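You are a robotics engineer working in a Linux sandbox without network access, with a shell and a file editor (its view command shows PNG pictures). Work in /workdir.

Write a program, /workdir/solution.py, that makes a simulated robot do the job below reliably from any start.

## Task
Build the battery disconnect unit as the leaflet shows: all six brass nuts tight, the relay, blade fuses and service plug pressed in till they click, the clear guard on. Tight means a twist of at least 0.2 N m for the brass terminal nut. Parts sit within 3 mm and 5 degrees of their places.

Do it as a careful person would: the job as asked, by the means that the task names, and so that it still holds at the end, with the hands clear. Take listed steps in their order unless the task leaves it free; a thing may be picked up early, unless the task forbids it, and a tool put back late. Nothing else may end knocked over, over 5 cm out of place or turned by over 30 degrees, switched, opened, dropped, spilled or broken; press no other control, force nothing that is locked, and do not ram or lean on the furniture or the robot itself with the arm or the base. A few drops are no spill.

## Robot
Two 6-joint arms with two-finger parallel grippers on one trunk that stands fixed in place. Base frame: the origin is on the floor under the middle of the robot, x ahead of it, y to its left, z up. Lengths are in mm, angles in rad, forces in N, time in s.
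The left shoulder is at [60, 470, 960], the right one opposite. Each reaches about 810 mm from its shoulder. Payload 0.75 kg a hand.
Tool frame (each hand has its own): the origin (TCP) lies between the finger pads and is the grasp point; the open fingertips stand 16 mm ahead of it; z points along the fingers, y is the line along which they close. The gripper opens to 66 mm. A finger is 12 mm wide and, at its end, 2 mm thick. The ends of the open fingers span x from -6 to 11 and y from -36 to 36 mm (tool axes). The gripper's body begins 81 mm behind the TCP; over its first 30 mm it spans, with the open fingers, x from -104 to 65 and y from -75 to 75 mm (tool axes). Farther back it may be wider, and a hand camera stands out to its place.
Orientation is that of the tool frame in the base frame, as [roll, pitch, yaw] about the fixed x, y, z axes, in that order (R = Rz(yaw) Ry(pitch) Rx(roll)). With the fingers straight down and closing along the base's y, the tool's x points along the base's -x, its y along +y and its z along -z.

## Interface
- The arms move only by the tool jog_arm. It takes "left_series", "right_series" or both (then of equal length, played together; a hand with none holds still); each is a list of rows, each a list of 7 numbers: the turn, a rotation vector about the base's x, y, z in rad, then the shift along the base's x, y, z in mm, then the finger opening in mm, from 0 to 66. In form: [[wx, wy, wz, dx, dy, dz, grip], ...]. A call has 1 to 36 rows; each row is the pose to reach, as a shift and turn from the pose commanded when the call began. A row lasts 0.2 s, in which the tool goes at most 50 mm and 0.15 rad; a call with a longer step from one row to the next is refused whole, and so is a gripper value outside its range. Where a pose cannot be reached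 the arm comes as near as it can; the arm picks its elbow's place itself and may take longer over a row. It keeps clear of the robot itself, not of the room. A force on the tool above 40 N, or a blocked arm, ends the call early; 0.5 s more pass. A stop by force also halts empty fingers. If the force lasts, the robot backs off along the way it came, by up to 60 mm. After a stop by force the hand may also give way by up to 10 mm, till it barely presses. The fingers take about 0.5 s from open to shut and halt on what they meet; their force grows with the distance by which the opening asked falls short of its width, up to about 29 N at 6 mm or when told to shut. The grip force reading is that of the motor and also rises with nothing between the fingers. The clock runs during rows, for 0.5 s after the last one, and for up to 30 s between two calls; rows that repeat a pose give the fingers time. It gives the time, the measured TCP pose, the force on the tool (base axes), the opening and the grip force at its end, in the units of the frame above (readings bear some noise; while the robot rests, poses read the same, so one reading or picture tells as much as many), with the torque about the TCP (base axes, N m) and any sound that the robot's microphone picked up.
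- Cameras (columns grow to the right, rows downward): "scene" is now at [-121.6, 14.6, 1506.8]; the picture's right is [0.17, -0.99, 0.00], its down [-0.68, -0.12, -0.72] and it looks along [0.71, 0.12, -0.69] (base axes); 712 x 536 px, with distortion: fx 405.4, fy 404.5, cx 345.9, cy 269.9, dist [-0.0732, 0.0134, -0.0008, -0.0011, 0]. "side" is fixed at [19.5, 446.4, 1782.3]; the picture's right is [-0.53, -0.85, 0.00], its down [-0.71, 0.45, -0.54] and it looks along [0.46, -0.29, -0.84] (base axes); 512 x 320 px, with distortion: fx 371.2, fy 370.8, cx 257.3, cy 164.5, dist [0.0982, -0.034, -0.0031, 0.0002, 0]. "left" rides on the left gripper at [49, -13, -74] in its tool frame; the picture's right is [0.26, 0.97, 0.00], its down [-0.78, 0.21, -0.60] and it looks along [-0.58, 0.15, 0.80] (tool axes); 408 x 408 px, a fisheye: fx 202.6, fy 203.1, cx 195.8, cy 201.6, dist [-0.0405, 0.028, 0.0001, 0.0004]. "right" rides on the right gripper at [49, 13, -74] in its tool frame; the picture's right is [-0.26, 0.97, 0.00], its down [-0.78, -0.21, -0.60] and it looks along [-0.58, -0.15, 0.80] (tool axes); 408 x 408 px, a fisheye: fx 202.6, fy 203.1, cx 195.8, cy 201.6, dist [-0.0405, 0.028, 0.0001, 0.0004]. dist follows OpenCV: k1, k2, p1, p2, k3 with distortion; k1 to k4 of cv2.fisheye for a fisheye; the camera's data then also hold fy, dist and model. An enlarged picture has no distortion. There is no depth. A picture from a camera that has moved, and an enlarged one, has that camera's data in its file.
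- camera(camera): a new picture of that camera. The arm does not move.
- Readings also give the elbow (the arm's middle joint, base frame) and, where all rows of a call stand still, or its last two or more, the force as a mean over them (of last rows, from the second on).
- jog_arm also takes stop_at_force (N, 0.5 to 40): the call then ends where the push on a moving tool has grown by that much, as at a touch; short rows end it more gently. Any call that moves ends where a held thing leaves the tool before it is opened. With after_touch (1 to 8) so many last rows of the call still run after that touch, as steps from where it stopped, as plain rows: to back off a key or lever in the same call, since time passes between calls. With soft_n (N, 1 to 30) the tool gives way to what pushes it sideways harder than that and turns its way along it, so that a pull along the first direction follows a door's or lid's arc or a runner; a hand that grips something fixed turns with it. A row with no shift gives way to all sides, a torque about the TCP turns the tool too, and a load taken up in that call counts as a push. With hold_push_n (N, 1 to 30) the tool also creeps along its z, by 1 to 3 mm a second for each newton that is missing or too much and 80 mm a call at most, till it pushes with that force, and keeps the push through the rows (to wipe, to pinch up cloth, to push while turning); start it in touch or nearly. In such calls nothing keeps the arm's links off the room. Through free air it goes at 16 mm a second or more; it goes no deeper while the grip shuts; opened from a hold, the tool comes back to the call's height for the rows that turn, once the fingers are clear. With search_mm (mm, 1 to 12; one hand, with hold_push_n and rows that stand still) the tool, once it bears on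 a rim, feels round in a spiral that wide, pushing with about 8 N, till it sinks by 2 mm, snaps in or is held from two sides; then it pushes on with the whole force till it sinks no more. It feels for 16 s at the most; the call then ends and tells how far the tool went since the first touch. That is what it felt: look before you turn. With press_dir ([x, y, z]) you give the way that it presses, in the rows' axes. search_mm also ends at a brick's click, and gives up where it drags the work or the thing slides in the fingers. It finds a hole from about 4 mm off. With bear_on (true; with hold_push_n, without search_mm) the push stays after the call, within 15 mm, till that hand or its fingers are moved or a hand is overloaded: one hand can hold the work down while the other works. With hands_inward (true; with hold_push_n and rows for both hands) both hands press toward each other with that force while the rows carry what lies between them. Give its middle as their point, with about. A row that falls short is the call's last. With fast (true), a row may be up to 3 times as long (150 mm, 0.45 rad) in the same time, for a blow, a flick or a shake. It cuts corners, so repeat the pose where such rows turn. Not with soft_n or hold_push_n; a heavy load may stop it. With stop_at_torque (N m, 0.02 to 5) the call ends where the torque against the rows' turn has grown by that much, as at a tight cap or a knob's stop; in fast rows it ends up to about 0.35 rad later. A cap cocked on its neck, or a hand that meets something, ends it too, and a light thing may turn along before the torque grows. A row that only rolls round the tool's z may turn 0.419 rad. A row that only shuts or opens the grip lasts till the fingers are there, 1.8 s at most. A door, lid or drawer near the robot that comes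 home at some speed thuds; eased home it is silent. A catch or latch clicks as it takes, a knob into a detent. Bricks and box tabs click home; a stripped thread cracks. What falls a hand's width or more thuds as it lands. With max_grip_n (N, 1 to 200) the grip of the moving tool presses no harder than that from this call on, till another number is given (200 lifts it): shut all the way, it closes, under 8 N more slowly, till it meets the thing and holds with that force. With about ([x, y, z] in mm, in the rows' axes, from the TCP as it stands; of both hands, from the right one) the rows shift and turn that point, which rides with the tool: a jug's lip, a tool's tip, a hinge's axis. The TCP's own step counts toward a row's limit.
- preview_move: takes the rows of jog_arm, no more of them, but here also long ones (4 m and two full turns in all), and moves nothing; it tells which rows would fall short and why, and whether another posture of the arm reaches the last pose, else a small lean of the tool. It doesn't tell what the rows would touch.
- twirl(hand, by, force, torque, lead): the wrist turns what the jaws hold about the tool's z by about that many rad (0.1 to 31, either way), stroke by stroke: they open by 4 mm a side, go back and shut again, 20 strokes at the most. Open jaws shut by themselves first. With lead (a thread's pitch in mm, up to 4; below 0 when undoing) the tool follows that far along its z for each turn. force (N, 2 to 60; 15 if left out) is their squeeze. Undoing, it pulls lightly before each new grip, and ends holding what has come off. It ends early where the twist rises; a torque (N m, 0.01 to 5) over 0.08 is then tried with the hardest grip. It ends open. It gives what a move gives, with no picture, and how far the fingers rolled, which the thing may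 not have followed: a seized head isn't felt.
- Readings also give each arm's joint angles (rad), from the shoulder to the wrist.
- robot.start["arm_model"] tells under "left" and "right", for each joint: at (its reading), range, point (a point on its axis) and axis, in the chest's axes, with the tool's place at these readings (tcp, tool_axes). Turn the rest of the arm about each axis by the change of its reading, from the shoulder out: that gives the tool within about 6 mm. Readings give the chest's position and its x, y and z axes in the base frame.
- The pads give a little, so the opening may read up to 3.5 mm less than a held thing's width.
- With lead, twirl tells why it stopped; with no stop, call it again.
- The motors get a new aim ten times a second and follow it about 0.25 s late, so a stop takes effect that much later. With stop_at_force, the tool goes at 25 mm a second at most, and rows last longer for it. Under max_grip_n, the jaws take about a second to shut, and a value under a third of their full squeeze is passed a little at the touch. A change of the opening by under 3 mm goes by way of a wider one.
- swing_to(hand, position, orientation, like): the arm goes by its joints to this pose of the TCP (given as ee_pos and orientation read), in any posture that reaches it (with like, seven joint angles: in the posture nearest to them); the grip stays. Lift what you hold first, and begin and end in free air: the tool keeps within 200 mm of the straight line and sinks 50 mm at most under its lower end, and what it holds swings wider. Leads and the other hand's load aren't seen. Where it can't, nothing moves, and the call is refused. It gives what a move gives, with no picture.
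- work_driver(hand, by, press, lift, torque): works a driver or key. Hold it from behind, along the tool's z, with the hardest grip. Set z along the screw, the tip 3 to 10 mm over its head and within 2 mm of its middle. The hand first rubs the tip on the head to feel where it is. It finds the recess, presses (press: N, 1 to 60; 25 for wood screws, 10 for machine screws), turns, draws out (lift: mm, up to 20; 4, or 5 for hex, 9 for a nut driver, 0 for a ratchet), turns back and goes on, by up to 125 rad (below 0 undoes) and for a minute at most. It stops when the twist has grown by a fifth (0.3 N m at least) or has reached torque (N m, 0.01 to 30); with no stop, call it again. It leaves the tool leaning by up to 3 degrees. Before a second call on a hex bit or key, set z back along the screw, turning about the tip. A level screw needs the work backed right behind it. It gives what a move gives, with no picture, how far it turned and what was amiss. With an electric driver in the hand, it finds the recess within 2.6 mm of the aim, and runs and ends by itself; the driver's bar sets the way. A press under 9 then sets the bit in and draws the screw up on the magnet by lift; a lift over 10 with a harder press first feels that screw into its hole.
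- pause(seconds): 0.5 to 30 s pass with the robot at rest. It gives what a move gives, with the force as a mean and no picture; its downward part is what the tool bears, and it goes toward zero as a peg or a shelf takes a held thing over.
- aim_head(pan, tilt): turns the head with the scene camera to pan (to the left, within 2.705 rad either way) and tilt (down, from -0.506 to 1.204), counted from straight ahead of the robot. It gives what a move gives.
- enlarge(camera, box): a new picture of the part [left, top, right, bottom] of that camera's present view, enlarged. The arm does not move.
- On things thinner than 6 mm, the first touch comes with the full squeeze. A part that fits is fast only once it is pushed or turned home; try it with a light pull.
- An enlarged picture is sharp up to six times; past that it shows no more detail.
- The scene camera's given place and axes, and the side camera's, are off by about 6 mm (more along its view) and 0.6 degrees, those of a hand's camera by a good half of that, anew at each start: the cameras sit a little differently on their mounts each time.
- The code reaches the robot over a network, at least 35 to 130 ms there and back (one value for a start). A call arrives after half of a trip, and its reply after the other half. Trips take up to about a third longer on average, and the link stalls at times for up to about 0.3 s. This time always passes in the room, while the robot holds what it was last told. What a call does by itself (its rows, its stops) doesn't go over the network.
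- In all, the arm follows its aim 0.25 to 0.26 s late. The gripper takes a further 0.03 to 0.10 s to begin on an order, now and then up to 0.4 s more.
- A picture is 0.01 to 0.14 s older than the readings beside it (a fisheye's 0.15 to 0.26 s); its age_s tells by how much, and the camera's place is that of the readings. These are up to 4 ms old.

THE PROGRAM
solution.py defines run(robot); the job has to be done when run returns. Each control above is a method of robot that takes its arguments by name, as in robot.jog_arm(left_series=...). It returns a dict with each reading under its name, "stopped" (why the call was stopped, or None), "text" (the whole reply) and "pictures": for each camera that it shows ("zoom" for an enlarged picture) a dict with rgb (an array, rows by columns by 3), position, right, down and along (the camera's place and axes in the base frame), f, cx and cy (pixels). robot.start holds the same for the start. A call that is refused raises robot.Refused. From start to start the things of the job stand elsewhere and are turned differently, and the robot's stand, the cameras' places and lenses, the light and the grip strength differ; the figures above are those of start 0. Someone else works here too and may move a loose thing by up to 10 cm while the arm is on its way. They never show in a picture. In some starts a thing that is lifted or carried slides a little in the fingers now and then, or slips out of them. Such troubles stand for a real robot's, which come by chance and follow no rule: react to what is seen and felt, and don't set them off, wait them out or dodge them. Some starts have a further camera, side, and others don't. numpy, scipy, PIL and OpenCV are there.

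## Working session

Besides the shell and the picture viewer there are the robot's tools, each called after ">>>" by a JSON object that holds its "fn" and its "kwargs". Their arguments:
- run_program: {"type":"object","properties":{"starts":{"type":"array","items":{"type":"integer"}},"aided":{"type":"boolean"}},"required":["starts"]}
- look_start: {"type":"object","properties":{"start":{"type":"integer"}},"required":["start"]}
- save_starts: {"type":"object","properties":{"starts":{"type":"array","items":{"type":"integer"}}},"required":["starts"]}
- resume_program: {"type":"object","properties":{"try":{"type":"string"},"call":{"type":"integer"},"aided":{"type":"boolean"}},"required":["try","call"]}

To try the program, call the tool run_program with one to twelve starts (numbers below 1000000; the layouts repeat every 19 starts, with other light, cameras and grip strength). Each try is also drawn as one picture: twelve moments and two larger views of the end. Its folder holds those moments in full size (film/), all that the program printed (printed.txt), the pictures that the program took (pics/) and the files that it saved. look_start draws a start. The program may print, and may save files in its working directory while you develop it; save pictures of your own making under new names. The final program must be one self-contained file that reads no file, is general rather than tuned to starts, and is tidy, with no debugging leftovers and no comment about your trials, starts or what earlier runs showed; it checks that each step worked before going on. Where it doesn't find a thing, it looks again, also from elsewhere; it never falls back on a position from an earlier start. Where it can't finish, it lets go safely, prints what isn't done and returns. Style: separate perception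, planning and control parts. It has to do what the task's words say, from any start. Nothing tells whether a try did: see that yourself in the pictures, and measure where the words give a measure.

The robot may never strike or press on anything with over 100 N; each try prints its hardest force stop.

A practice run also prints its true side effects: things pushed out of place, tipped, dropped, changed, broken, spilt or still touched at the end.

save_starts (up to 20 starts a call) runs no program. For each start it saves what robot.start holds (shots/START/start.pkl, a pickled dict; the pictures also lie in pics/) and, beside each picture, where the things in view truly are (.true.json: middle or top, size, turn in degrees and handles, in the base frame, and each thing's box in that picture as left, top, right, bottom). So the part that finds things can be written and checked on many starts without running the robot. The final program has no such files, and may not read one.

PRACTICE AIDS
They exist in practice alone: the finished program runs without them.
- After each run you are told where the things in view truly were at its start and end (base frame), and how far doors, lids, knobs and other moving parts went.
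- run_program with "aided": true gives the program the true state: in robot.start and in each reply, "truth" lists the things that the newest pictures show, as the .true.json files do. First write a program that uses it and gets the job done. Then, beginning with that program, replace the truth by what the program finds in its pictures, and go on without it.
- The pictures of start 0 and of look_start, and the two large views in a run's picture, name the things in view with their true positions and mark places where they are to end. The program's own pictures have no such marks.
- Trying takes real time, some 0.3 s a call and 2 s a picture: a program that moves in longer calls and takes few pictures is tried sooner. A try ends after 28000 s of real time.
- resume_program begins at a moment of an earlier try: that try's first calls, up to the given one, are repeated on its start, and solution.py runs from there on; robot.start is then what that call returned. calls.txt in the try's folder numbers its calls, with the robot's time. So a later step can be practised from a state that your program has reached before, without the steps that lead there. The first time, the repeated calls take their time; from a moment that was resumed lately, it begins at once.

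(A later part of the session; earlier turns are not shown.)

```bash
cd /workdir; d=$(ls -d runs/* | tail -1); head -66 $d/printed.txt | cut -c1-150
```

```text
move 1.6 qc-q [  3.1  20.4 -24.    7.1  -2.5   3.2] pos [ 3.5 -6.2 -3.6] [-13.2, 9.6, -0.1]
pause 2.7 qc-q [  1.1  18.4 -22.    7.1  -1.5   1.2] pos [ 3.3 -4.8 -3.2] [-13.1, 9.6, 1.3]
pause 3.8 qc-q [  1.1  17.4 -20.    7.1  -1.5   1.2] pos [ 3.1 -4.6 -3.3] [-11.8, 9.6, 0.5]
pause 5.4 qc-q [  1.1  17.4 -18.    7.1  -1.5   1.2] pos [ 2.9 -4.3 -3.4] [-9.4, 8.7, 0.6]
pause 8.0 qc-q [  1.1  17.4 -18.    7.1   0.5   1.2] pos [ 2.6 -4.  -3.3] [-8.8, 7.8, 0.8]
pause 12.6 qc-q [ -0.9  15.4 -17.    7.1   0.5   1.2] pos [ 2.3 -3.5 -3.2] [-5.2, 5.4, 2.0]
[0, 0, 30] 13.8 qc-q [ -0.9 -13.8 -15.5   6.6   6.2   2.3] pos [ 2.4 -3.1 11.6] [-4.0, 3.5, -6.6]
   still 14.6 qc-q [ -0.9 -13.8 -13.5   6.6   4.2   2.3] pos [ 2.3 -3.  11.1] [-4.3, 3.7, -5.5]
   still 15.8 qc-q [ -0.9 -13.8 -11.5   6.6   4.2   2.3] pos [ 2.1 -3.  10.5] [-3.4, 3.2, -6.4]
   still 18.0 qc-q [ -0.9 -11.8 -11.5   6.6   4.2   2.3] pos [ 1.8 -2.8 10. ] [-2.7, 2.7, -4.4]
[0, 0, -30] 19.2 qc-q [-0.9 11.4 -1.   7.1 -2.5  0.2] pos [-0.3 -1.2 -6.3] [1.4, -0.5, 6.4]
   still 19.9 qc-q [-0.9 11.4 -3.   7.1  0.5  0.2] pos [-0.2 -1.1 -5.4] [1.3, -0.8, 6.5]
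   still 21.1 qc-q [-0.9 10.4 -4.   7.1  0.5  0.2] pos [-0.  -1.2 -5. ] [0.6, 0.0, 5.3]
   still 23.4 qc-q [-0.9 10.4 -4.   7.1  0.5  0.2] pos [ 0.4 -1.3 -4.3] [0.7, 0.9, 4.6]
[-30, 0, 0] 24.5 qc-q [  0.  -31.9   2.3   5.3  -3.8  -1.5] pos [ 1.4 -2.2 14.6] [17.2, -12.4, -3.1]
   still 25.3 qc-q [  0.  -30.9   0.3   5.3  -1.8  -1.5] pos [ 1.8 -2.2 14.7] [15.9, -12.2, -2.1]
   still 26.5 qc-q [ -2.  -30.9   0.3   5.3  -1.8  -1.5] pos [ 1.9 -2.3 14.7] [15.2, -11.5, -2.2]
   still 28.7 qc-q [ -2.  -28.9  -1.7   5.3  -1.8  -1.5] pos [ 2.1 -2.3 14.3] [14.6, -10.7, -3.0]
[30, 0, 0] 29.9 qc-q [ -5.9  11.4 -17.    9.1   7.5  -6.8] pos [ 2.8 -0.9 -1.7] [-15.3, 10.3, -1.2]
   still 30.7 qc-q [ -3.9  11.4 -15.    9.1   7.5  -5.8] pos [ 2.4 -0.9 -1.8] [-13.9, 9.6, -1.3]
   still 31.9 qc-q [ -3.9  10.4 -13.    9.1   7.5  -5.8] pos [ 2.4 -1.2 -1.7] [-12.0, 9.0, 0.7]
   still 34.1 qc-q [ -3.9  10.4 -13.    9.1   5.5  -5.8] pos [ 2.1 -1.1 -1.7] [-10.9, 7.2, 0.5]
[0, 30, 0] 35.3 qc-q [ -5.8 -32.3   0.7   8.2  -1.6  -7.4] pos [ 3.5 -0.5 15.8] [17.2, -12.2, -3.1]
   still 36.1 qc-q [ -5.8 -30.3  -4.3   8.2  -0.6  -6.4] pos [ 3.6 -1.  15.8] [15.9, -11.8, -3.2]
   still 37.3 qc-q [ -3.8 -28.3  -4.3   8.2  -0.6  -6.4] pos [ 3.6 -1.1 15.6] [15.8, -11.4, -3.4]
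   still 39.5 qc-q [ -3.8 -28.3  -6.3   7.2  -0.6  -6.4] pos [ 3.7 -1.3 15.3] [13.0, -10.3, -2.9]
[0, -30, 0] 40.7 qc-q [ -0.9  11.4 -18.    5.1   7.5   0.2] pos [ 1.9 -2.2 -1.7] [-14.2, 11.3, -1.4]
   still 41.5 qc-q [ -0.9  11.4 -17.    5.1   7.5   0.2] pos [ 1.7 -2.  -1.9] [-13.4, 11.3, -1.6]
   still 42.7 qc-q [ -0.9  11.4 -15.    5.1   7.5   0.2] pos [ 1.6 -1.8 -2. ] [-12.9, 11.0, -0.4]
   still 44.9 qc-q [ -0.9  10.4 -13.    5.1   7.5   0.2] pos [ 1.5 -1.7 -1.9] [-10.6, 9.2, -0.5]
('dither', 0.03, [0, 0, 30]) 47.3 qc-q [ -0.9 -17.8 -11.5   4.6   9.2  -2.7] pos [ 1.6 -2.  12.7] [1.0, -1.5, -4.1]
('dither', 0.03, [0, 0, -30]) 49.7 qc-q [ -3.9   3.4 -13.    7.1   4.5  -5.8] pos [ 3.1 -1.6  2.3] [-12.5, 7.8, -2.9]
('dither', 0.03, [-30, 0, 0]) 52.1 qc-q [ -2.  -21.9  -9.7   5.3   3.2  -3.5] pos [ 3.2 -2.8 13.6] [-1.7, 2.1, -7.1]
('dither', 0.03, [30, 0, 0]) 54.5 qc-q [ -1.9   6.4 -11.    5.1   5.5  -3.8] pos [ 1.6 -1.2 -0.3] [-8.0, 6.7, -0.1]
('dither', 0.02, [0, 0, 30]) 56.9 qc-q [ -1.9 -22.8  -9.5   4.6   7.2   1.3] pos [ 1.9 -1.5 14.1] [5.8, -4.2, -3.4]
('dither', 0.02, [0, 0, -30]) 59.3 qc-q [ -0.9   4.4 -10.    5.1   9.5  -3.8] pos [ 0.6 -1.2 -0.4] [2.3, -2.1, 1.9]
('dither', 0.02, [-30, 0, 0]) 61.7 qc-q [ -2.  -23.9 -11.7   5.3   5.2  -3.5] pos [ 3.7 -2.8 14.9] [2.2, -2.5, -6.3]
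('dither', 0.02, [30, 0, 0]) 64.1 qc-q [ -1.9   8.4 -11.    5.1   9.5  -1.8] pos [ 1.8 -0.5 -1.4] [3.8, -2.9, 3.7]
('dither', 0.015, [0, 0, 30]) 66.5 qc-q [ -1.9 -18.8 -11.5   4.6   7.2  -0.7] pos [ 2.3 -1.7 13.8] [4.5, -3.1, -3.5]
('dither', 0.015, [0, 0, -30]) 68.9 qc-q [-1.9  6.4 -4.   5.1  2.5 -5.8] pos [ 1.2 -0.2 -2.2] [-1.3, 0.3, 3.0]
('dither', 0.015, [-30, 0, 0]) 71.3 qc-q [ -2.  -23.9  -9.7   5.3   3.2  -1.5] pos [ 3.2 -3.2 14.3] [0.4, -1.2, -7.3]
('dither', 0.015, [30, 0, 0]) 73.7 qc-q [ -1.9   8.4 -11.    3.1   9.5  -3.8] pos [ 1.5 -0.6 -0.9] [-5.2, 4.2, 1.0]
('joint', 0, 30) 74.5 qc-q [  0.1   6.4 -11.    3.1   7.5  -5.8] pos [ 0.9 -1.8 -0.5] [-5.5, 5.0, 0.6]
('joint', 0, -4) 75.3 qc-q [ -3.9   6.4 -11.    5.1   7.5  -5.8] pos [ 2.2 -0.1 -0.5] [-4.5, 1.9, 0.6]
('joint', 0, -4) 76.1 qc-q [ -4.9   6.4 -11.    5.1   7.5  -1.8] pos [ 2.1 -0.2 -0.4] [-7.1, 5.7, -0.5]
('joint', 0, -4) 76.9 qc-q [ -2.9   6.4 -11.    3.1   9.5   0.2] pos [ 1.8 -0.1 -0.4] [2.0, -2.3, 4.0]
('joint', 0, -4) 77.7 qc-q [ -3.9   6.4 -15.    3.1   9.5   0.2] pos [ 2.4 -0.6  0.2] [6.3, -6.1, 3.6]
('joint', 0, -4) 78.5 qc-q [ -2.9   6.4 -15.    2.1  11.5   1.2] pos [ 2.4 -0.7  0.4] [-1.1, 0.6, 1.7]
('joint', 0, -4) 79.2 qc-q [ -0.9   6.4 -15.    0.1  11.5   1.2] pos [ 2.4 -0.7  0.6] [-1.1, -0.2, 1.1]
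('joint', 0, -4) 80.2 qc-q [ -4.9   6.4 -15.    9.1  11.5  -5.8] pos [ 2.5 -0.5  0.6] [0.7, -2.2, 2.6]
('joint', 1, 30) 81.0 qc-q [ -3.9  13.4 -15.    7.1   9.5  -3.8] pos [ 2.2 -0.7 -3.6] [-7.7, 6.4, 2.6]
('joint', 1, -4) 82.0 qc-q [ -3.9   9.4 -15.    7.1   7.5  -3.8] pos [ 2.9 -1.2 -1.3] [-8.6, 4.3, 1.8]
('joint', 1, -4) 82.8 qc-q [ -1.9   5.4 -15.    5.1   9.5  -1.8] pos [ 2.5 -1.4  0.8] [-5.6, 4.1, -1.0]
('joint', 1, -4) 83.6 qc-q [ -1.9   1.4 -15.    7.1   7.5  -1.8] pos [ 2.6 -1.9  3.1] [-0.9, 0.4, 1.6]
('joint', 1, -4) 84.4 qc-q [ -1.9  -2.6 -15.    7.1   7.5  -1.8] pos [ 2.7 -2.2  5.2] [-3.6, 2.5, -1.6]
('joint', 1, -4) 85.2 qc-q [ -1.9  -6.6 -15.    7.1   7.5  -1.8] pos [ 3.  -2.3  7.2] [-1.3, 1.0, -1.8]
('joint', 1, -4) 86.1 qc-q [ -1.9 -10.6  -8.    7.1   0.5  -1.8] pos [ 2.6 -1.8  7.3] [-8.3, 6.2, -3.3]
('joint', 1, -4) 86.9 qc-q [ -1.9 -14.6 -10.    7.1   9.5  -1.8] pos [ 2.2 -1.5  9.9] [12.7, -9.7, 0.6]
('joint', 2, 30) 87.7 qc-q [ -1.9 -14.6  -8.    3.1   9.5   0.2] pos [ 1.9 -0.5  8.8] [10.9, -9.2, -1.5]
('joint', 2, -4) 88.5 qc-q [ -1.9 -14.6 -13.    3.1   5.5   0.2] pos [ 3.7 -2.2 10.7] [-4.7, 3.1, -5.4]
('joint', 2, -4) 89.3 qc-q [ -1.9 -14.6 -17.    3.1   5.5   0.2] pos [ 4.5 -2.9 11.8] [-2.1, 0.7, -4.6]
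('joint', 2, -4) 90.2 qc-q [ -1.9 -12.6 -16.    3.1   4.5   0.2] pos [ 4.6 -2.7 11.4] [-4.2, 4.1, -4.2]
('joint', 2, -4) 91.1 qc-q [ -1.9 -12.6 -15.    3.1   2.5   0.2] pos [ 4.5 -2.8 10.9] [-4.3, 3.8, -4.1]
('joint', 2, -4) 91.9 qc-q [ -1.9 -12.6 -14.    3.1   2.5   0.2] pos [ 4.3 -2.4 10.6] [-4.5, 2.9, -3.7]
('joint', 2, -4) 92.7 qc-q [ -1.9 -12.6 -12.    3.1   0.5   0.2] pos [ 4.2 -2.4 10.1] [-4.1, 3.9, -4.5]
('joint', 2, -4) 93.5 qc-q [ -1.9 -12.6 -16.    3.1   2.5   0.2] pos [ 4.7 -2.9 11.1] [-5.4, 3.6, -3.2]
```

```bash
cd /workdir; ls; wc -l src/* dev/*; ls runs
```

```text
dev
mont.py
pics
runs
shots
solution.py
src
start0
tmp
    301 src/a_geometry.py
    269 src/c_fitting.py
      0 dev/__pycache__
     51 dev/bundle.py
     59 dev/hx.py
     46 dev/kin.py
      0 dev/params.json
     88 dev/pmodels.py
     25 dev/viz.py
    839 total
002_start0
003_start0
004_start10
005_start0
005_start10
005_start4
005_start8
006_start11
006_start13
007_start11wc: dev/__pycache__: Is a directory
```

```bash
cd /workdir; cat src/a_geometry.py; cat src/c_fitting.py
```

```text
import itertools
import math

import cv2
import numpy as np
from scipy.spatial import ConvexHull
from scipy.spatial.transform import Rotation

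# ----------------------------------------------------------------------------
# Geometry (lengths in mm, angles in rad, poses as 4 x 4 matrices)
# ----------------------------------------------------------------------------

DEG = math.pi / 180
UP = np.array([0.0, 0.0, 1.0])


def rot_x(a):
    c, s = math.cos(a), math.sin(a)
    return np.array([[1, 0, 0], [0, c, -s], [0, s, c]])


def rot_y(a):
    c, s = math.cos(a), math.sin(a)
    return np.array([[c, 0, s], [0, 1, 0], [-s, 0, c]])


def rot_z(a):
    c, s = math.cos(a), math.sin(a)
    return np.array([[c, -s, 0], [s, c, 0], [0, 0, 1]])


def rot_exp(w):
    return cv2.Rodrigues(np.asarray(w, float))[0]


def rot_log(R):
    return Rotation.from_matrix(R).as_rotvec()


def norm(v):
    return float(np.linalg.norm(v))


def unit(v):
    v = np.asarray(v, float)
    return v / np.maximum(np.linalg.norm(v, axis=-1, keepdims=True), 1e-12)


def wrap(a):
    return (a + math.pi) % (2 * math.pi) - math.pi


def make_pose(R=None, p=None):
    T = np.eye(4)
    if R is not None:
        T[:3, :3] = R
    if p is not None:
        T[:3, 3] = p
    return T


def shift(x=0.0, y=0.0, z=0.0):
    return make_pose(None, (x, y, z))


def inverse(T):
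    return make_pose(T[:3, :3].T, -T[:3, :3].T @ T[:3, 3])


def apply(T, points):
    return np.asarray(points, float) @ T[:3, :3].T + T[:3, 3]


def nudge(T, step):
    """The pose shifted by step[:3] and turned about its own origin by step[3:] (base axes)."""
    return make_pose(rot_exp(step[3:]) @ T[:3, :3], T[:3, 3] + step[:3])


def difference(T, S):
    """The step that nudges S into T."""
    return np.r_[T[:3, 3] - S[:3, 3], rot_log(T[:3, :3] @ S[:3, :3].T)]


def blend(S, T, share):
    return nudge(S, difference(T, S) * share)


def turned_about(T, R, point):
    return make_pose(R @ T[:3, :3], R @ (T[:3, 3] - point) + point)


def rotation_between(a, b):
    axis = np.cross(a, b)
    if norm(axis) < 1e-9:
        return np.eye(3) if a @ b > 0 else rot_exp(unit(np.cross(a, (0.6, 0.7, 0.4))) * math.pi)
    return rot_exp(unit(axis) * math.atan2(norm(axis), a @ b))


def yaw_of(T):
    return math.atan2(T[1, 0], T[0, 0])


def tilt_of(T):
    return math.acos(max(-1.0, min(1.0, T[2, 2])))


# ----------------------------------------------------------------------------
# Shapes: every thing is a set of convex pieces
# ----------------------------------------------------------------------------

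COLOURS = {
    "bench": (140, 160, 178), "mat": (80, 90, 105), "black": (22, 24, 28), "slate": (66, 72, 86),
    "white": (195, 200, 210), "cream": (180, 182, 170), "steel": (120, 130, 155), "brass": (150, 130, 40),
    "copper": (135, 82, 50), "orange": (200, 95, 30), "red": (160, 25, 35), "yellow": (200, 185, 30),
    "green": (35, 135, 60), "blue": (35, 85, 180), "hole": (0, 0, 0), "finger": (20, 20, 22),
}
MATERIAL = {name: i for i, name in enumerate(COLOURS)}
MOST_PLANES = 28


class Piece:
    """The convex hull of some points. A mark is a flat piece painted on a face that looks along 'face'."""

    def __init__(self, points, material, face=None, edges=True):
        self.points = np.asarray(points, float)
        self.material = MATERIAL[material]
        self.face = None if face is None else np.asarray(face, float)
        self.has_edges = edges

    def moved(self, R=np.eye(3), p=(0, 0, 0)):
        self.points = self.points @ R.T + p
        self.face = None if self.face is None else R @ self.face
        return self

    def hull(self):
        """Its planes, and its edges as (point, point, normal, normal)."""
        if self.face is not None:
            n = len(self.points)
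            planes = self._planes(ConvexHull(np.vstack([self.points + 0.05 * self.face, self.points - 0.05 * self.face])))[0]
            return planes, [(i, (i + 1) % n, self.face, self.face) for i in range(n)]
        hull = ConvexHull(self.points)
        planes, index = self._planes(hull)
        edges = []
        for k, (simplex, neighbours) in enumerate(zip(hull.simplices, hull.neighbors)):
            for j, other in enumerate(neighbours):
                if index[k] < index[other]:
                    edges.append((simplex[j - 1], simplex[j - 2], planes[index[k], :3], planes[index[other], :3]))
        return planes, edges

    @staticmethod
    def _planes(hull):
        same = np.abs(hull.equations[:, None] - hull.equations[None]).max(-1) < 1e-5
        first, index = np.unique(same.argmax(1), return_inverse=True)
        return hull.equations[first], index


def box(x, y, z, material, radius=0.0, edges=True):
    """A box between the given bounds, its edges rounded by radius."""
    low, high = np.array([x, y, z], float).T
    signs = np.array(list(itertools.product((-1, 1), repeat=3)))
    middle, half = (low + high) / 2, (high - low) / 2
    if not radius:
        return Piece(middle + signs * half, material, edges=edges)
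    cuts = 0.586 * radius * (1 - np.eye(3))
    return Piece(np.vstack([middle + signs * (half - cut) for cut in cuts]), material, edges=edges)


def span(middle, size):
    return middle - size / 2, middle + size / 2


def ring(x, y, z, diameter, sides):
    a = np.arange(sides) * 2 * math.pi / sides
    r = diameter / 2 * (1 if sides == 12 else 1 + (math.pi / sides) ** 2 / 3)
    return np.c_[x + r * np.cos(a), y + r * np.sin(a), np.full(sides, z)]


def drum(x, y, z, diameter, material, top_diameter=None, sides=24):
    """An upright cylinder or cone."""
    return Piece(np.vstack([ring(x, y, z[0], diameter, sides), ring(x, y, z[1], top_diameter or diameter, sides)]), material)


def disc(x, y, z, diameter, material, facing=1):
    return Piece(ring(x, y, z, diameter, 16), material, face=UP * facing)


def patch(x, y, z, material, facing=1):
    return Piece([(x[0], y[0], z), (x[1], y[0], z), (x[1], y[1], z), (x[0], y[1], z)], material, face=UP * facing)


class Shape:
    """Convex pieces in one frame, prepared for casting rays, finding edges and measuring gaps."""

    def __init__(self, pieces):
        self.pieces = pieces
        self.points = np.vstack([p.points for p in pieces])
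        self.material = np.array([p.material for p in pieces])
        self.solid = np.array([p.face is None for p in pieces])
        self.low = np.array([p.points.min(0) for p in pieces]) - 0.06
        self.high = np.array([p.points.max(0) for p in pieces]) + 0.06
        self.bounds = np.array([self.low.min(0), self.high.max(0)])
        self.middle = self.bounds.mean(0)
        self.radius = float(np.linalg.norm(self.points - self.middle, axis=1).max())
        self.planes = np.zeros((len(pieces), MOST_PLANES, 4), np.float32)
        ends, normals, owners, first = [], [], [], 0
        for k, piece in enumerate(pieces):
            planes, edges = piece.hull()
            self.planes[k] = planes[np.arange(MOST_PLANES) % len(planes)]
            for i, j, a, b in edges if piece.has_edges else ():
                ends.append((first + i, first + j))
                normals.append((a, b))
                owners.append(k)
            first += len(piece.points)
        ends, owners = np.array(ends, int).reshape(-1, 2), np.array(owners, int)
        # Where two pieces of one material share an edge there is a seam, and nothing to see.
        keys = np.c_[np.round(self.points[ends].sum(1), 2), self.material[owners]]
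        _, key, repeats = np.unique(keys, axis=0, return_inverse=True, return_counts=True)
        single = repeats[key.ravel()] == 1
        self.edge_ends, self.edge_owner = ends[single], owners[single]
        self.edge_normals = np.array(normals, float).reshape(-1, 2, 3)[single]
        self.edge_sharp = ((self.edge_normals[:, 0] * self.edge_normals[:, 1]).sum(1) < 0.55) | ~self.solid[self.edge_owner]

    def cast(self, origin, directions):
        """For each ray: how far it goes to the first piece (inf for none), and that piece."""
        far, which = np.full(len(directions), np.inf), np.zeros(len(directions), int)
        to_middle = self.middle - origin
        along = directions @ to_middle
        near = np.flatnonzero((to_middle @ to_middle - along ** 2 < self.radius ** 2) & (along > -self.radius))
        if not len(near):
            return far, which
        d = directions[near].astype(np.float32)
        enter, leave = np.float32(0), np.float32(np.inf)
        for axis in range(3):
            scale = 1 / np.where(np.abs(d[:, axis, None]) < 1e-9, np.float32(1e-9), d[:, axis, None])
            a = scale * (self.low[:, axis] - origin[axis]).astype(np.float32)
            b = scale * (self.high[:, axis] - origin[axis]).astype(np.float32)
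            enter, leave = np.maximum(enter, np.minimum(a, b)), np.minimum(leave, np.maximum(a, b))
        ray, piece = np.nonzero(enter <= leave)
        slope = np.einsum("npk,nk->np", self.planes[piece, :, :3], d[ray])
        slope[np.abs(slope) < 1e-9] = 1e-9
        t = -(self.planes[:, :, :3] @ origin + self.planes[:, :, 3]).astype(np.float32)[piece] / slope
        enter = np.where(slope < 0, t, 0).max(1)
        hit = np.flatnonzero(enter < np.where(slope > 0, t, np.inf).min(1))
        hit = hit[np.argsort(-enter[hit])]
        far[near[ray[hit]]], which[near[ray[hit]]] = enter[hit], piece[hit]
        return far, which

    def gap(self, points, limit):
        """How far each point lies outside the solid pieces (below 0 inside), up to limit."""
        result = np.full(len(points), float(limit))
        near = np.flatnonzero(((points > self.bounds[0] - limit) & (points < self.bounds[1] + limit)).all(1))
        if len(near):
            p, pieces = points[near], np.flatnonzero(self.solid)
            inside = ((p[:, None] > self.low[pieces] - limit) & (p[:, None] < self.high[pieces] + limit)).all(2)
            point, piece = np.nonzero(inside)
            planes = self.planes[pieces[piece]]
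            np.minimum.at(result, near[point], (np.einsum("npk,nk->np", planes[..., :3], p[point]) + planes[..., 3]).max(1))
        return result


class Frame:
    """A pose that is being estimated, with what is believed of it beforehand."""

    def __init__(self, pose):
        self.pose = pose.copy()
        self.belief = self.weight = self.covariance = None

    def expect(self, shift_mm, turn_rad, pose=None):
        """Believe that it lies at this pose (its present one if left out), give or take so much."""
        self.belief = (self.pose if pose is None else pose).copy()
        self.weight = np.diag(1 / np.r_[np.broadcast_to(shift_mm, 3), np.broadcast_to(turn_rad, 3)] ** 2)
        return self


class Body(Frame):
    """A shape at a pose."""

    def __init__(self, shape, pose):
        super().__init__(pose)
        self.shape = shape

    def cast(self, origin, directions):
        R = self.pose[:3, :3]
        return self.shape.cast((origin - self.pose[:3, 3]) @ R, directions @ R)

    def gap(self, points, limit):
        return self.shape.gap((points - self.pose[:3, 3]) @ self.pose[:3, :3], limit)

    def middle(self):
        return apply(self.pose, self.shape.middle)


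def cast_rays(bodies, origin, directions):
    """For each ray: the distance to the first thing, its material, and that thing's index (-1 for none)."""
    far = np.full(len(directions), np.inf)
    material, index = np.full(len(directions), MATERIAL["bench"]), np.full(len(directions), -1)
    for k, body in enumerate(bodies):
        t, piece = body.cast(origin, directions)
        nearer = t < far
        far[nearer], material[nearer], index[nearer] = t[nearer], body.shape.material[piece[nearer]], k
    return far, material, index
from a_geometry import *  # build: drop

# ----------------------------------------------------------------------------
# Perception: fitting shapes to the edges in pictures
# ----------------------------------------------------------------------------

LOG_COLOURS = np.log(np.array(list(COLOURS.values()), float) + 12)
PROFILE = 12    # an edge is sought this many steps to either side
PEAKS = 4       # candidates kept for each edge point


class Picture:
    """A picture with its lens. Its camera rides on a frame, at the pose 'mount' in it."""

    def __init__(self, shot, frame=None, mount=None):
        self.rgb = np.asarray(shot["rgb"])
        self.size = np.array(self.rgb.shape[1::-1])
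        self.focal = np.array([shot["f"], shot.get("fy", shot["f"])], float)
        self.centre = np.array([shot["cx"], shot["cy"]], float) - 0.5
        self.model = shot.get("model")
        self.dist = np.asarray(shot.get("dist", np.zeros(5)), float)
        self.frame = frame or Frame(self.stated_pose(shot))
        self.mount = np.eye(4) if mount is None else mount
        self._blurred = {}

    @staticmethod
    def stated_pose(shot):
        u, _, v = np.linalg.svd(np.array([shot["right"], shot["down"], shot["along"]], float).T)
        return make_pose(u @ v, shot["position"])

    @property
    def pose(self):
        return self.frame.pose @ self.mount

    def project(self, points):
        """Pixels of points in the base frame."""
        p = apply(inverse(self.pose), points)
        if self.model == "fisheye":
            r = np.maximum(np.hypot(p[..., 0], p[..., 1]), 1e-9)
            a = np.arctan2(r, p[..., 2])
            xy = p[..., :2] * (a * np.polyval(np.r_[self.dist[::-1], 1], a * a) / r)[..., None]
        else:
            xy = p[..., :2] / np.maximum(p[..., 2:], 1.0)
            if self.model:
                k1, k2, p1, p2, k3 = self.dist
                x, y = xy[..., 0], xy[..., 1]
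                r2 = np.minimum(x * x + y * y, 2.0)
                k = 1 + r2 * (k1 + r2 * (k2 + r2 * k3))
                xy = np.stack([x * k + 2 * p1 * x * y + p2 * (r2 + 2 * x * x), y * k + p1 * (r2 + 2 * y * y) + 2 * p2 * x * y], -1)
        return xy * self.focal + self.centre

    def rays(self, pixels):
        """Directions, in the base frame, of the rays through pixels."""
        xy = (np.asarray(pixels, float).reshape(-1, 2) - self.centre) / self.focal
        if self.model == "fisheye":
            r = np.maximum(np.linalg.norm(xy, axis=1), 1e-9)
            a = r
            for _ in range(6):
                a = r / np.polyval(np.r_[self.dist[::-1], 1], a * a)
            d = np.c_[xy * (np.sin(a) / r)[:, None], np.cos(a)]
        else:
            if self.model:
                xy = cv2.undistortPoints(xy[:, None], np.eye(3), self.dist)[:, 0]
            d = unit(np.c_[xy, np.ones(len(xy))])
        return d @ self.pose[:3, :3].T

    def on_level(self, pixels, z):
        """Where the rays through pixels meet the height z."""
        d, origin = self.rays(pixels), self.pose[:3, 3]
        return origin + d * ((z - origin[2]) / np.minimum(d[:, 2], -1e-3))[:, None]

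    def contains(self, pixels, margin=0.0):
        inside = ((pixels > margin) & (pixels < self.size - 1 - margin)).all(-1)
        if self.model == "fisheye":
            inside &= np.linalg.norm((pixels - self.centre) / self.focal, axis=-1) < 0.95
        return inside

    def sample(self, pixels, step=1):
        """Colours at pixels (rows x columns x 2), smoothed to suit samples that lie step apart."""
        if step not in self._blurred:
            self._blurred[step] = cv2.GaussianBlur(self.rgb, (0, 0), 0.5 * step) if step > 1 else self.rgb
        return cv2.remap(self._blurred[step], pixels.astype(np.float32), None, cv2.INTER_LINEAR,
                         borderMode=cv2.BORDER_REPLICATE).astype(np.float32)


class Edges:
    """Points on the visible edges of one body in one picture, and the picture's edges near each."""

    def __init__(self, picture, body, scene, step, most=400):
        self.picture, self.body, self.step = picture, body, step
        self._choose(scene, most)
        self.count = len(self.local)
        if self.count:
            self._search()

    def _choose(self, scene, most):
        picture, shape, T = self.picture, self.body.shape, self.body.pose
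        eye = picture.pose[:3, 3]
        ends = shape.points[shape.edge_ends]
        sight = unit(apply(inverse(T), eye) - ends.mean(1))
        facing = np.einsum("ekj,ej->ek", shape.edge_normals, sight)
        edge = np.flatnonzero(((facing[:, 0] > 0) != (facing[:, 1] > 0)) | (shape.edge_sharp & (facing.max(1) > 0.05)))
        # Long edges are cut up, so that only what lies in the picture uses up samples.
        cuts = np.ceil(np.linalg.norm(ends[edge, 1] - ends[edge, 0], axis=1) / 12).astype(int)
        start = (np.arange(cuts.sum()) - np.repeat(np.cumsum(cuts) - cuts, cuts)) / np.repeat(cuts, cuts)
        edge, width = np.repeat(edge, cuts), 1 / np.repeat(cuts, cuts)
        way = ends[edge, 1] - ends[edge, 0]
        a = picture.project(apply(T, ends[edge, 0] + way * start[:, None]))
        b = picture.project(apply(T, ends[edge, 0] + way * (start + width)[:, None]))
        length = np.linalg.norm(b - a, axis=1) * picture.contains((a + b) / 2)
        length *= np.where(width < 0.2, 0.5, 1.0)
        total = np.cumsum(length)
        count = int(min(1.5 * most, total[-1] / (2.5 * self.step))) if len(total) else 0
        self.local = np.zeros((0, 3))
        if count < 1:
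            return
        at = (np.arange(count) + 0.5) * total[-1] / count
        k = np.searchsorted(total, at)
        share = start[k] + width[k] * (1 - (total[k] - at) / length[k])
        edge, tangent = edge[k], unit(b[k] - a[k])
        local = ends[edge, 0] + way[k] * share[:, None]
        pixels = picture.project(apply(T, local))
        normal = np.c_[-tangent[:, 1], tangent[:, 0]]
        lifted = apply(T, local + 0.15 * unit(shape.edge_normals[edge].sum(1))) - eye
        beside = np.vstack([pixels - 1.5 * self.step * normal, pixels + 1.5 * self.step * normal])
        far, material, _ = cast_rays(scene, eye, np.vstack([unit(lifted), picture.rays(beside)]))
        distance = np.linalg.norm(lifted, axis=1)
        sides = material[count:].reshape(2, count)
        keep = (far[:count] > distance - 0.3) & picture.contains(pixels, 4 * self.step)
        keep &= (sides != MATERIAL["black"]).any(0)
        keep &= ~((sides == MATERIAL["finger"]) & (far[count:].reshape(2, count) < distance)).any(0)
        self.edge, self.share, self.local = edge[keep], share[keep], local[keep]
        self.pixels, self.normal, self.sides = pixels[keep], normal[keep], sides[:, keep]
        self.noise = np.hypot(0.35 * self.step, 0.12 * picture.focal[0] / distance[keep])

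    def _search(self):
        reach = PROFILE + 3
        line = self.pixels[:, None] + np.arange(-reach, reach + 1)[None, :, None] * self.step * self.normal[:, None]
        along = (self.normal[:, ::-1] * (1, -1) * self.step)[:, None]
        colour = sum(self.picture.sample(line + k * along, self.step) for k in (-1, 0, 1)) / 3
        slope = np.linalg.norm(colour[:, 2:] - colour[:, :-2], axis=2)
        before, here, after = slope[:, 1:-3], slope[:, 2:-2], slope[:, 3:-1]
        logs = np.log(colour + 12)
        change = (logs[:, 4:-2] + logs[:, 5:-1] - logs[:, 2:-4] - logs[:, 1:-5]) / 2
        seen_light = change.mean(2)
        seen_hue = change - seen_light[..., None]
        wanted = LOG_COLOURS[self.sides[1]] - LOG_COLOURS[self.sides[0]]
        light = wanted.mean(1)
        hue = wanted - light[:, None]
        light = np.sign(light) * np.clip(np.abs(light) - 0.45, 0, 0.6)
        size = np.hypot(light, np.linalg.norm(hue, axis=1))
        known = (size > 0.2) & (self.sides != MATERIAL["hole"]).all(0)
        signed = (seen_light * light[:, None] + np.einsum("npk,nk->np", seen_hue, hue)) / np.maximum(size, 1e-6)[:, None]
        strength = np.maximum(np.where(known[:, None], signed, np.linalg.norm(change, axis=2) * 0.6) - 0.03, 0)
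        self.worth = np.where(known, 1.0, 0.5)
        score = strength / (strength + 0.15) * here / (here + 6) * ((here > before) & (here >= after))
        score *= self.picture.contains(line[:, 3:-3], 2)
        best = np.argsort(-score, axis=1)[:, :PEAKS]
        fine = 0.5 * (after - before) / np.maximum(2 * here - before - after, 1e-6)
        self.offsets = (best - PROFILE + np.clip(np.take_along_axis(fine, best, 1), -0.5, 0.5)) * self.step
        self.scores = np.take_along_axis(score, best, 1)

    def moved(self):
        """How far each point has gone along its normal since it was chosen, in pixels."""
        return ((self.picture.project(apply(self.body.pose, self.local)) - self.pixels) * self.normal).sum(1)

    def gradients(self):
        """The points in the base frame, and the pixels that each goes along its normal for each mm."""
        points = apply(self.body.pose, self.local)
        pixels = self.picture.project(points[None] + 0.1 * np.vstack([np.zeros(3), np.eye(3)])[:, None])
        return points, (((pixels[1:] - pixels[0]) * self.normal).sum(2) / 0.1).T

    def match(self, moved, width):
        """For each point, the miss to its likeliest candidate, and how well that one fits (0 to 1)."""
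        miss = self.offsets - moved[:, None]
        fit = self.scores * np.exp(-0.5 * (miss / (width * self.noise[:, None])) ** 2)
        best = fit.argmax(1)[:, None]
        return np.take_along_axis(miss, best, 1)[:, 0], np.take_along_axis(fit, best, 1)[:, 0]

    def support(self):
        """The worth of the points that lie on an edge of the picture, and the worth of all of them."""
        if not self.count:
            return 0.0, 0.0
        return float(self.match(self.moved(), 2.0)[1] @ self.worth), float(self.worth.sum())


class Fit:
    """Moves the free frames (bodies, cameras) till the bodies' edges lie on those of the pictures."""

    SHARE = 0.25    # neighbouring edge points err alike, so each counts as a part of a measurement

    def __init__(self, pairs, free, scene, most=400):
        """pairs: (picture, body); scene: the bodies that may hide edges, or a function that gives them for a picture."""
        self.pairs, self.free, self.most = pairs, free, most
        self.scene = scene if callable(scene) else lambda picture: scene
        self.edges = []
        self.prior = np.zeros((6 * len(free),) * 2)
        for k, frame in enumerate(free):
            self.prior[6 * k:6 * k + 6, 6 * k:6 * k + 6] = frame.weight

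    def run(self, steps=(2, 1), search=False):
        for k, step in enumerate(steps):
            self.edges = [e for e in (Edges(p, b, self.scene(p), step, self.most) for p, b in self.pairs) if e.count]
            if not self.edges:
                break
            searched = search and k == 0
            if searched:
                self._search()
            self._descend((5, 3, 2) if searched else (12, 8, 5, 3, 2) if k == 0 else (6, 4, 2.5, 2))
        return self

    def quality(self, body=None, picture=None):
        """The share of edge points that were found, and how many there are."""
        chosen = [e.support() for e in self.edges if body in (None, e.body) and picture in (None, e.picture)]
        found, total = np.sum(chosen, 0) if chosen else (0, 0)
        return found / max(total, 1e-6), total

    def _jacobian(self, edges):
        points, g = edges.gradients()
        J = np.zeros((edges.count, len(self.prior)))
        for k, frame in enumerate(self.free):
            sign = (frame is edges.body) - (frame is edges.picture.frame)
            if sign:
                J[:, 6 * k:6 * k + 6] = sign * np.c_[g, np.cross(points - frame.pose[:3, 3], g)]
        return J

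    def _strain(self):
        return np.concatenate([difference(f.belief, f.pose) for f in self.free])

    def _move(self, step):
        for k, frame in enumerate(self.free):
            frame.pose = nudge(frame.pose, step[6 * k:6 * k + 6])

    def _search(self, tries=500):
        """Draws poses from the belief, and narrows down on those under which most edges are found."""
        random = np.random.default_rng(0)
        J = np.vstack([self._jacobian(e) / e.step for e in self.edges])
        offsets = np.vstack([e.offsets / e.step for e in self.edges])
        scores = np.vstack([e.scores * e.worth[:, None] for e in self.edges])
        some = np.linspace(0, len(J) - 1, min(len(J), 250)).astype(int)
        J, offsets, scores = J[some], offsets[some], scores[some]
        grid = np.arange(-2 * PROFILE - 4, 2 * PROFILE + 5) / 2
        root = np.linalg.cholesky(np.linalg.inv(self.prior))
        strain, parents = self._strain(), np.zeros((1, len(root)))
        for spread, width in ((1.0, 2.0), (0.5, 1.5), (0.25, 1.0), (0.12, 0.8)):
            table = (scores[:, None] * np.exp(-0.5 * ((offsets[:, None] - grid[None, :, None]) / width) ** 2)).max(2)
            steps = parents[random.integers(len(parents), size=tries)] + spread * random.standard_normal((tries, len(root))) @ root.T
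            steps = np.vstack([parents, steps])
            cell = np.clip(np.rint(2 * (steps @ J.T - grid[0])).astype(int), 0, len(grid) - 1)
            merit = table[np.arange(len(J)), cell].mean(1) - 0.003 * (((steps - strain) @ self.prior) * (steps - strain)).sum(1)
            parents = steps[np.argsort(-merit)[:12]]
        self._move(parents[0])

    def _descend(self, widths):
        jacobians = [self._jacobian(e) for e in self.edges]
        moved = [e.moved() for e in self.edges]
        strain, step = self._strain(), np.zeros(len(self.prior))
        for width in np.repeat(widths, 2):
            H, b = self.prior.copy(), self.prior @ (strain - step)
            for edges, J, start in zip(self.edges, jacobians, moved):
                miss, fit = edges.match(start + J @ step, width)
                w = self.SHARE * edges.worth * fit / (edges.noise * max(1, width / 3)) ** 2
                H += (J * w[:, None]).T @ J
                b += J.T @ (w * miss)
            step += np.linalg.solve(H, b)
        self._move(step)
        covariance = np.linalg.inv(H)
        for k, frame in enumerate(self.free):
            frame.covariance = covariance[6 * k:6 * k + 6, 6 * k:6 * k + 6]
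```

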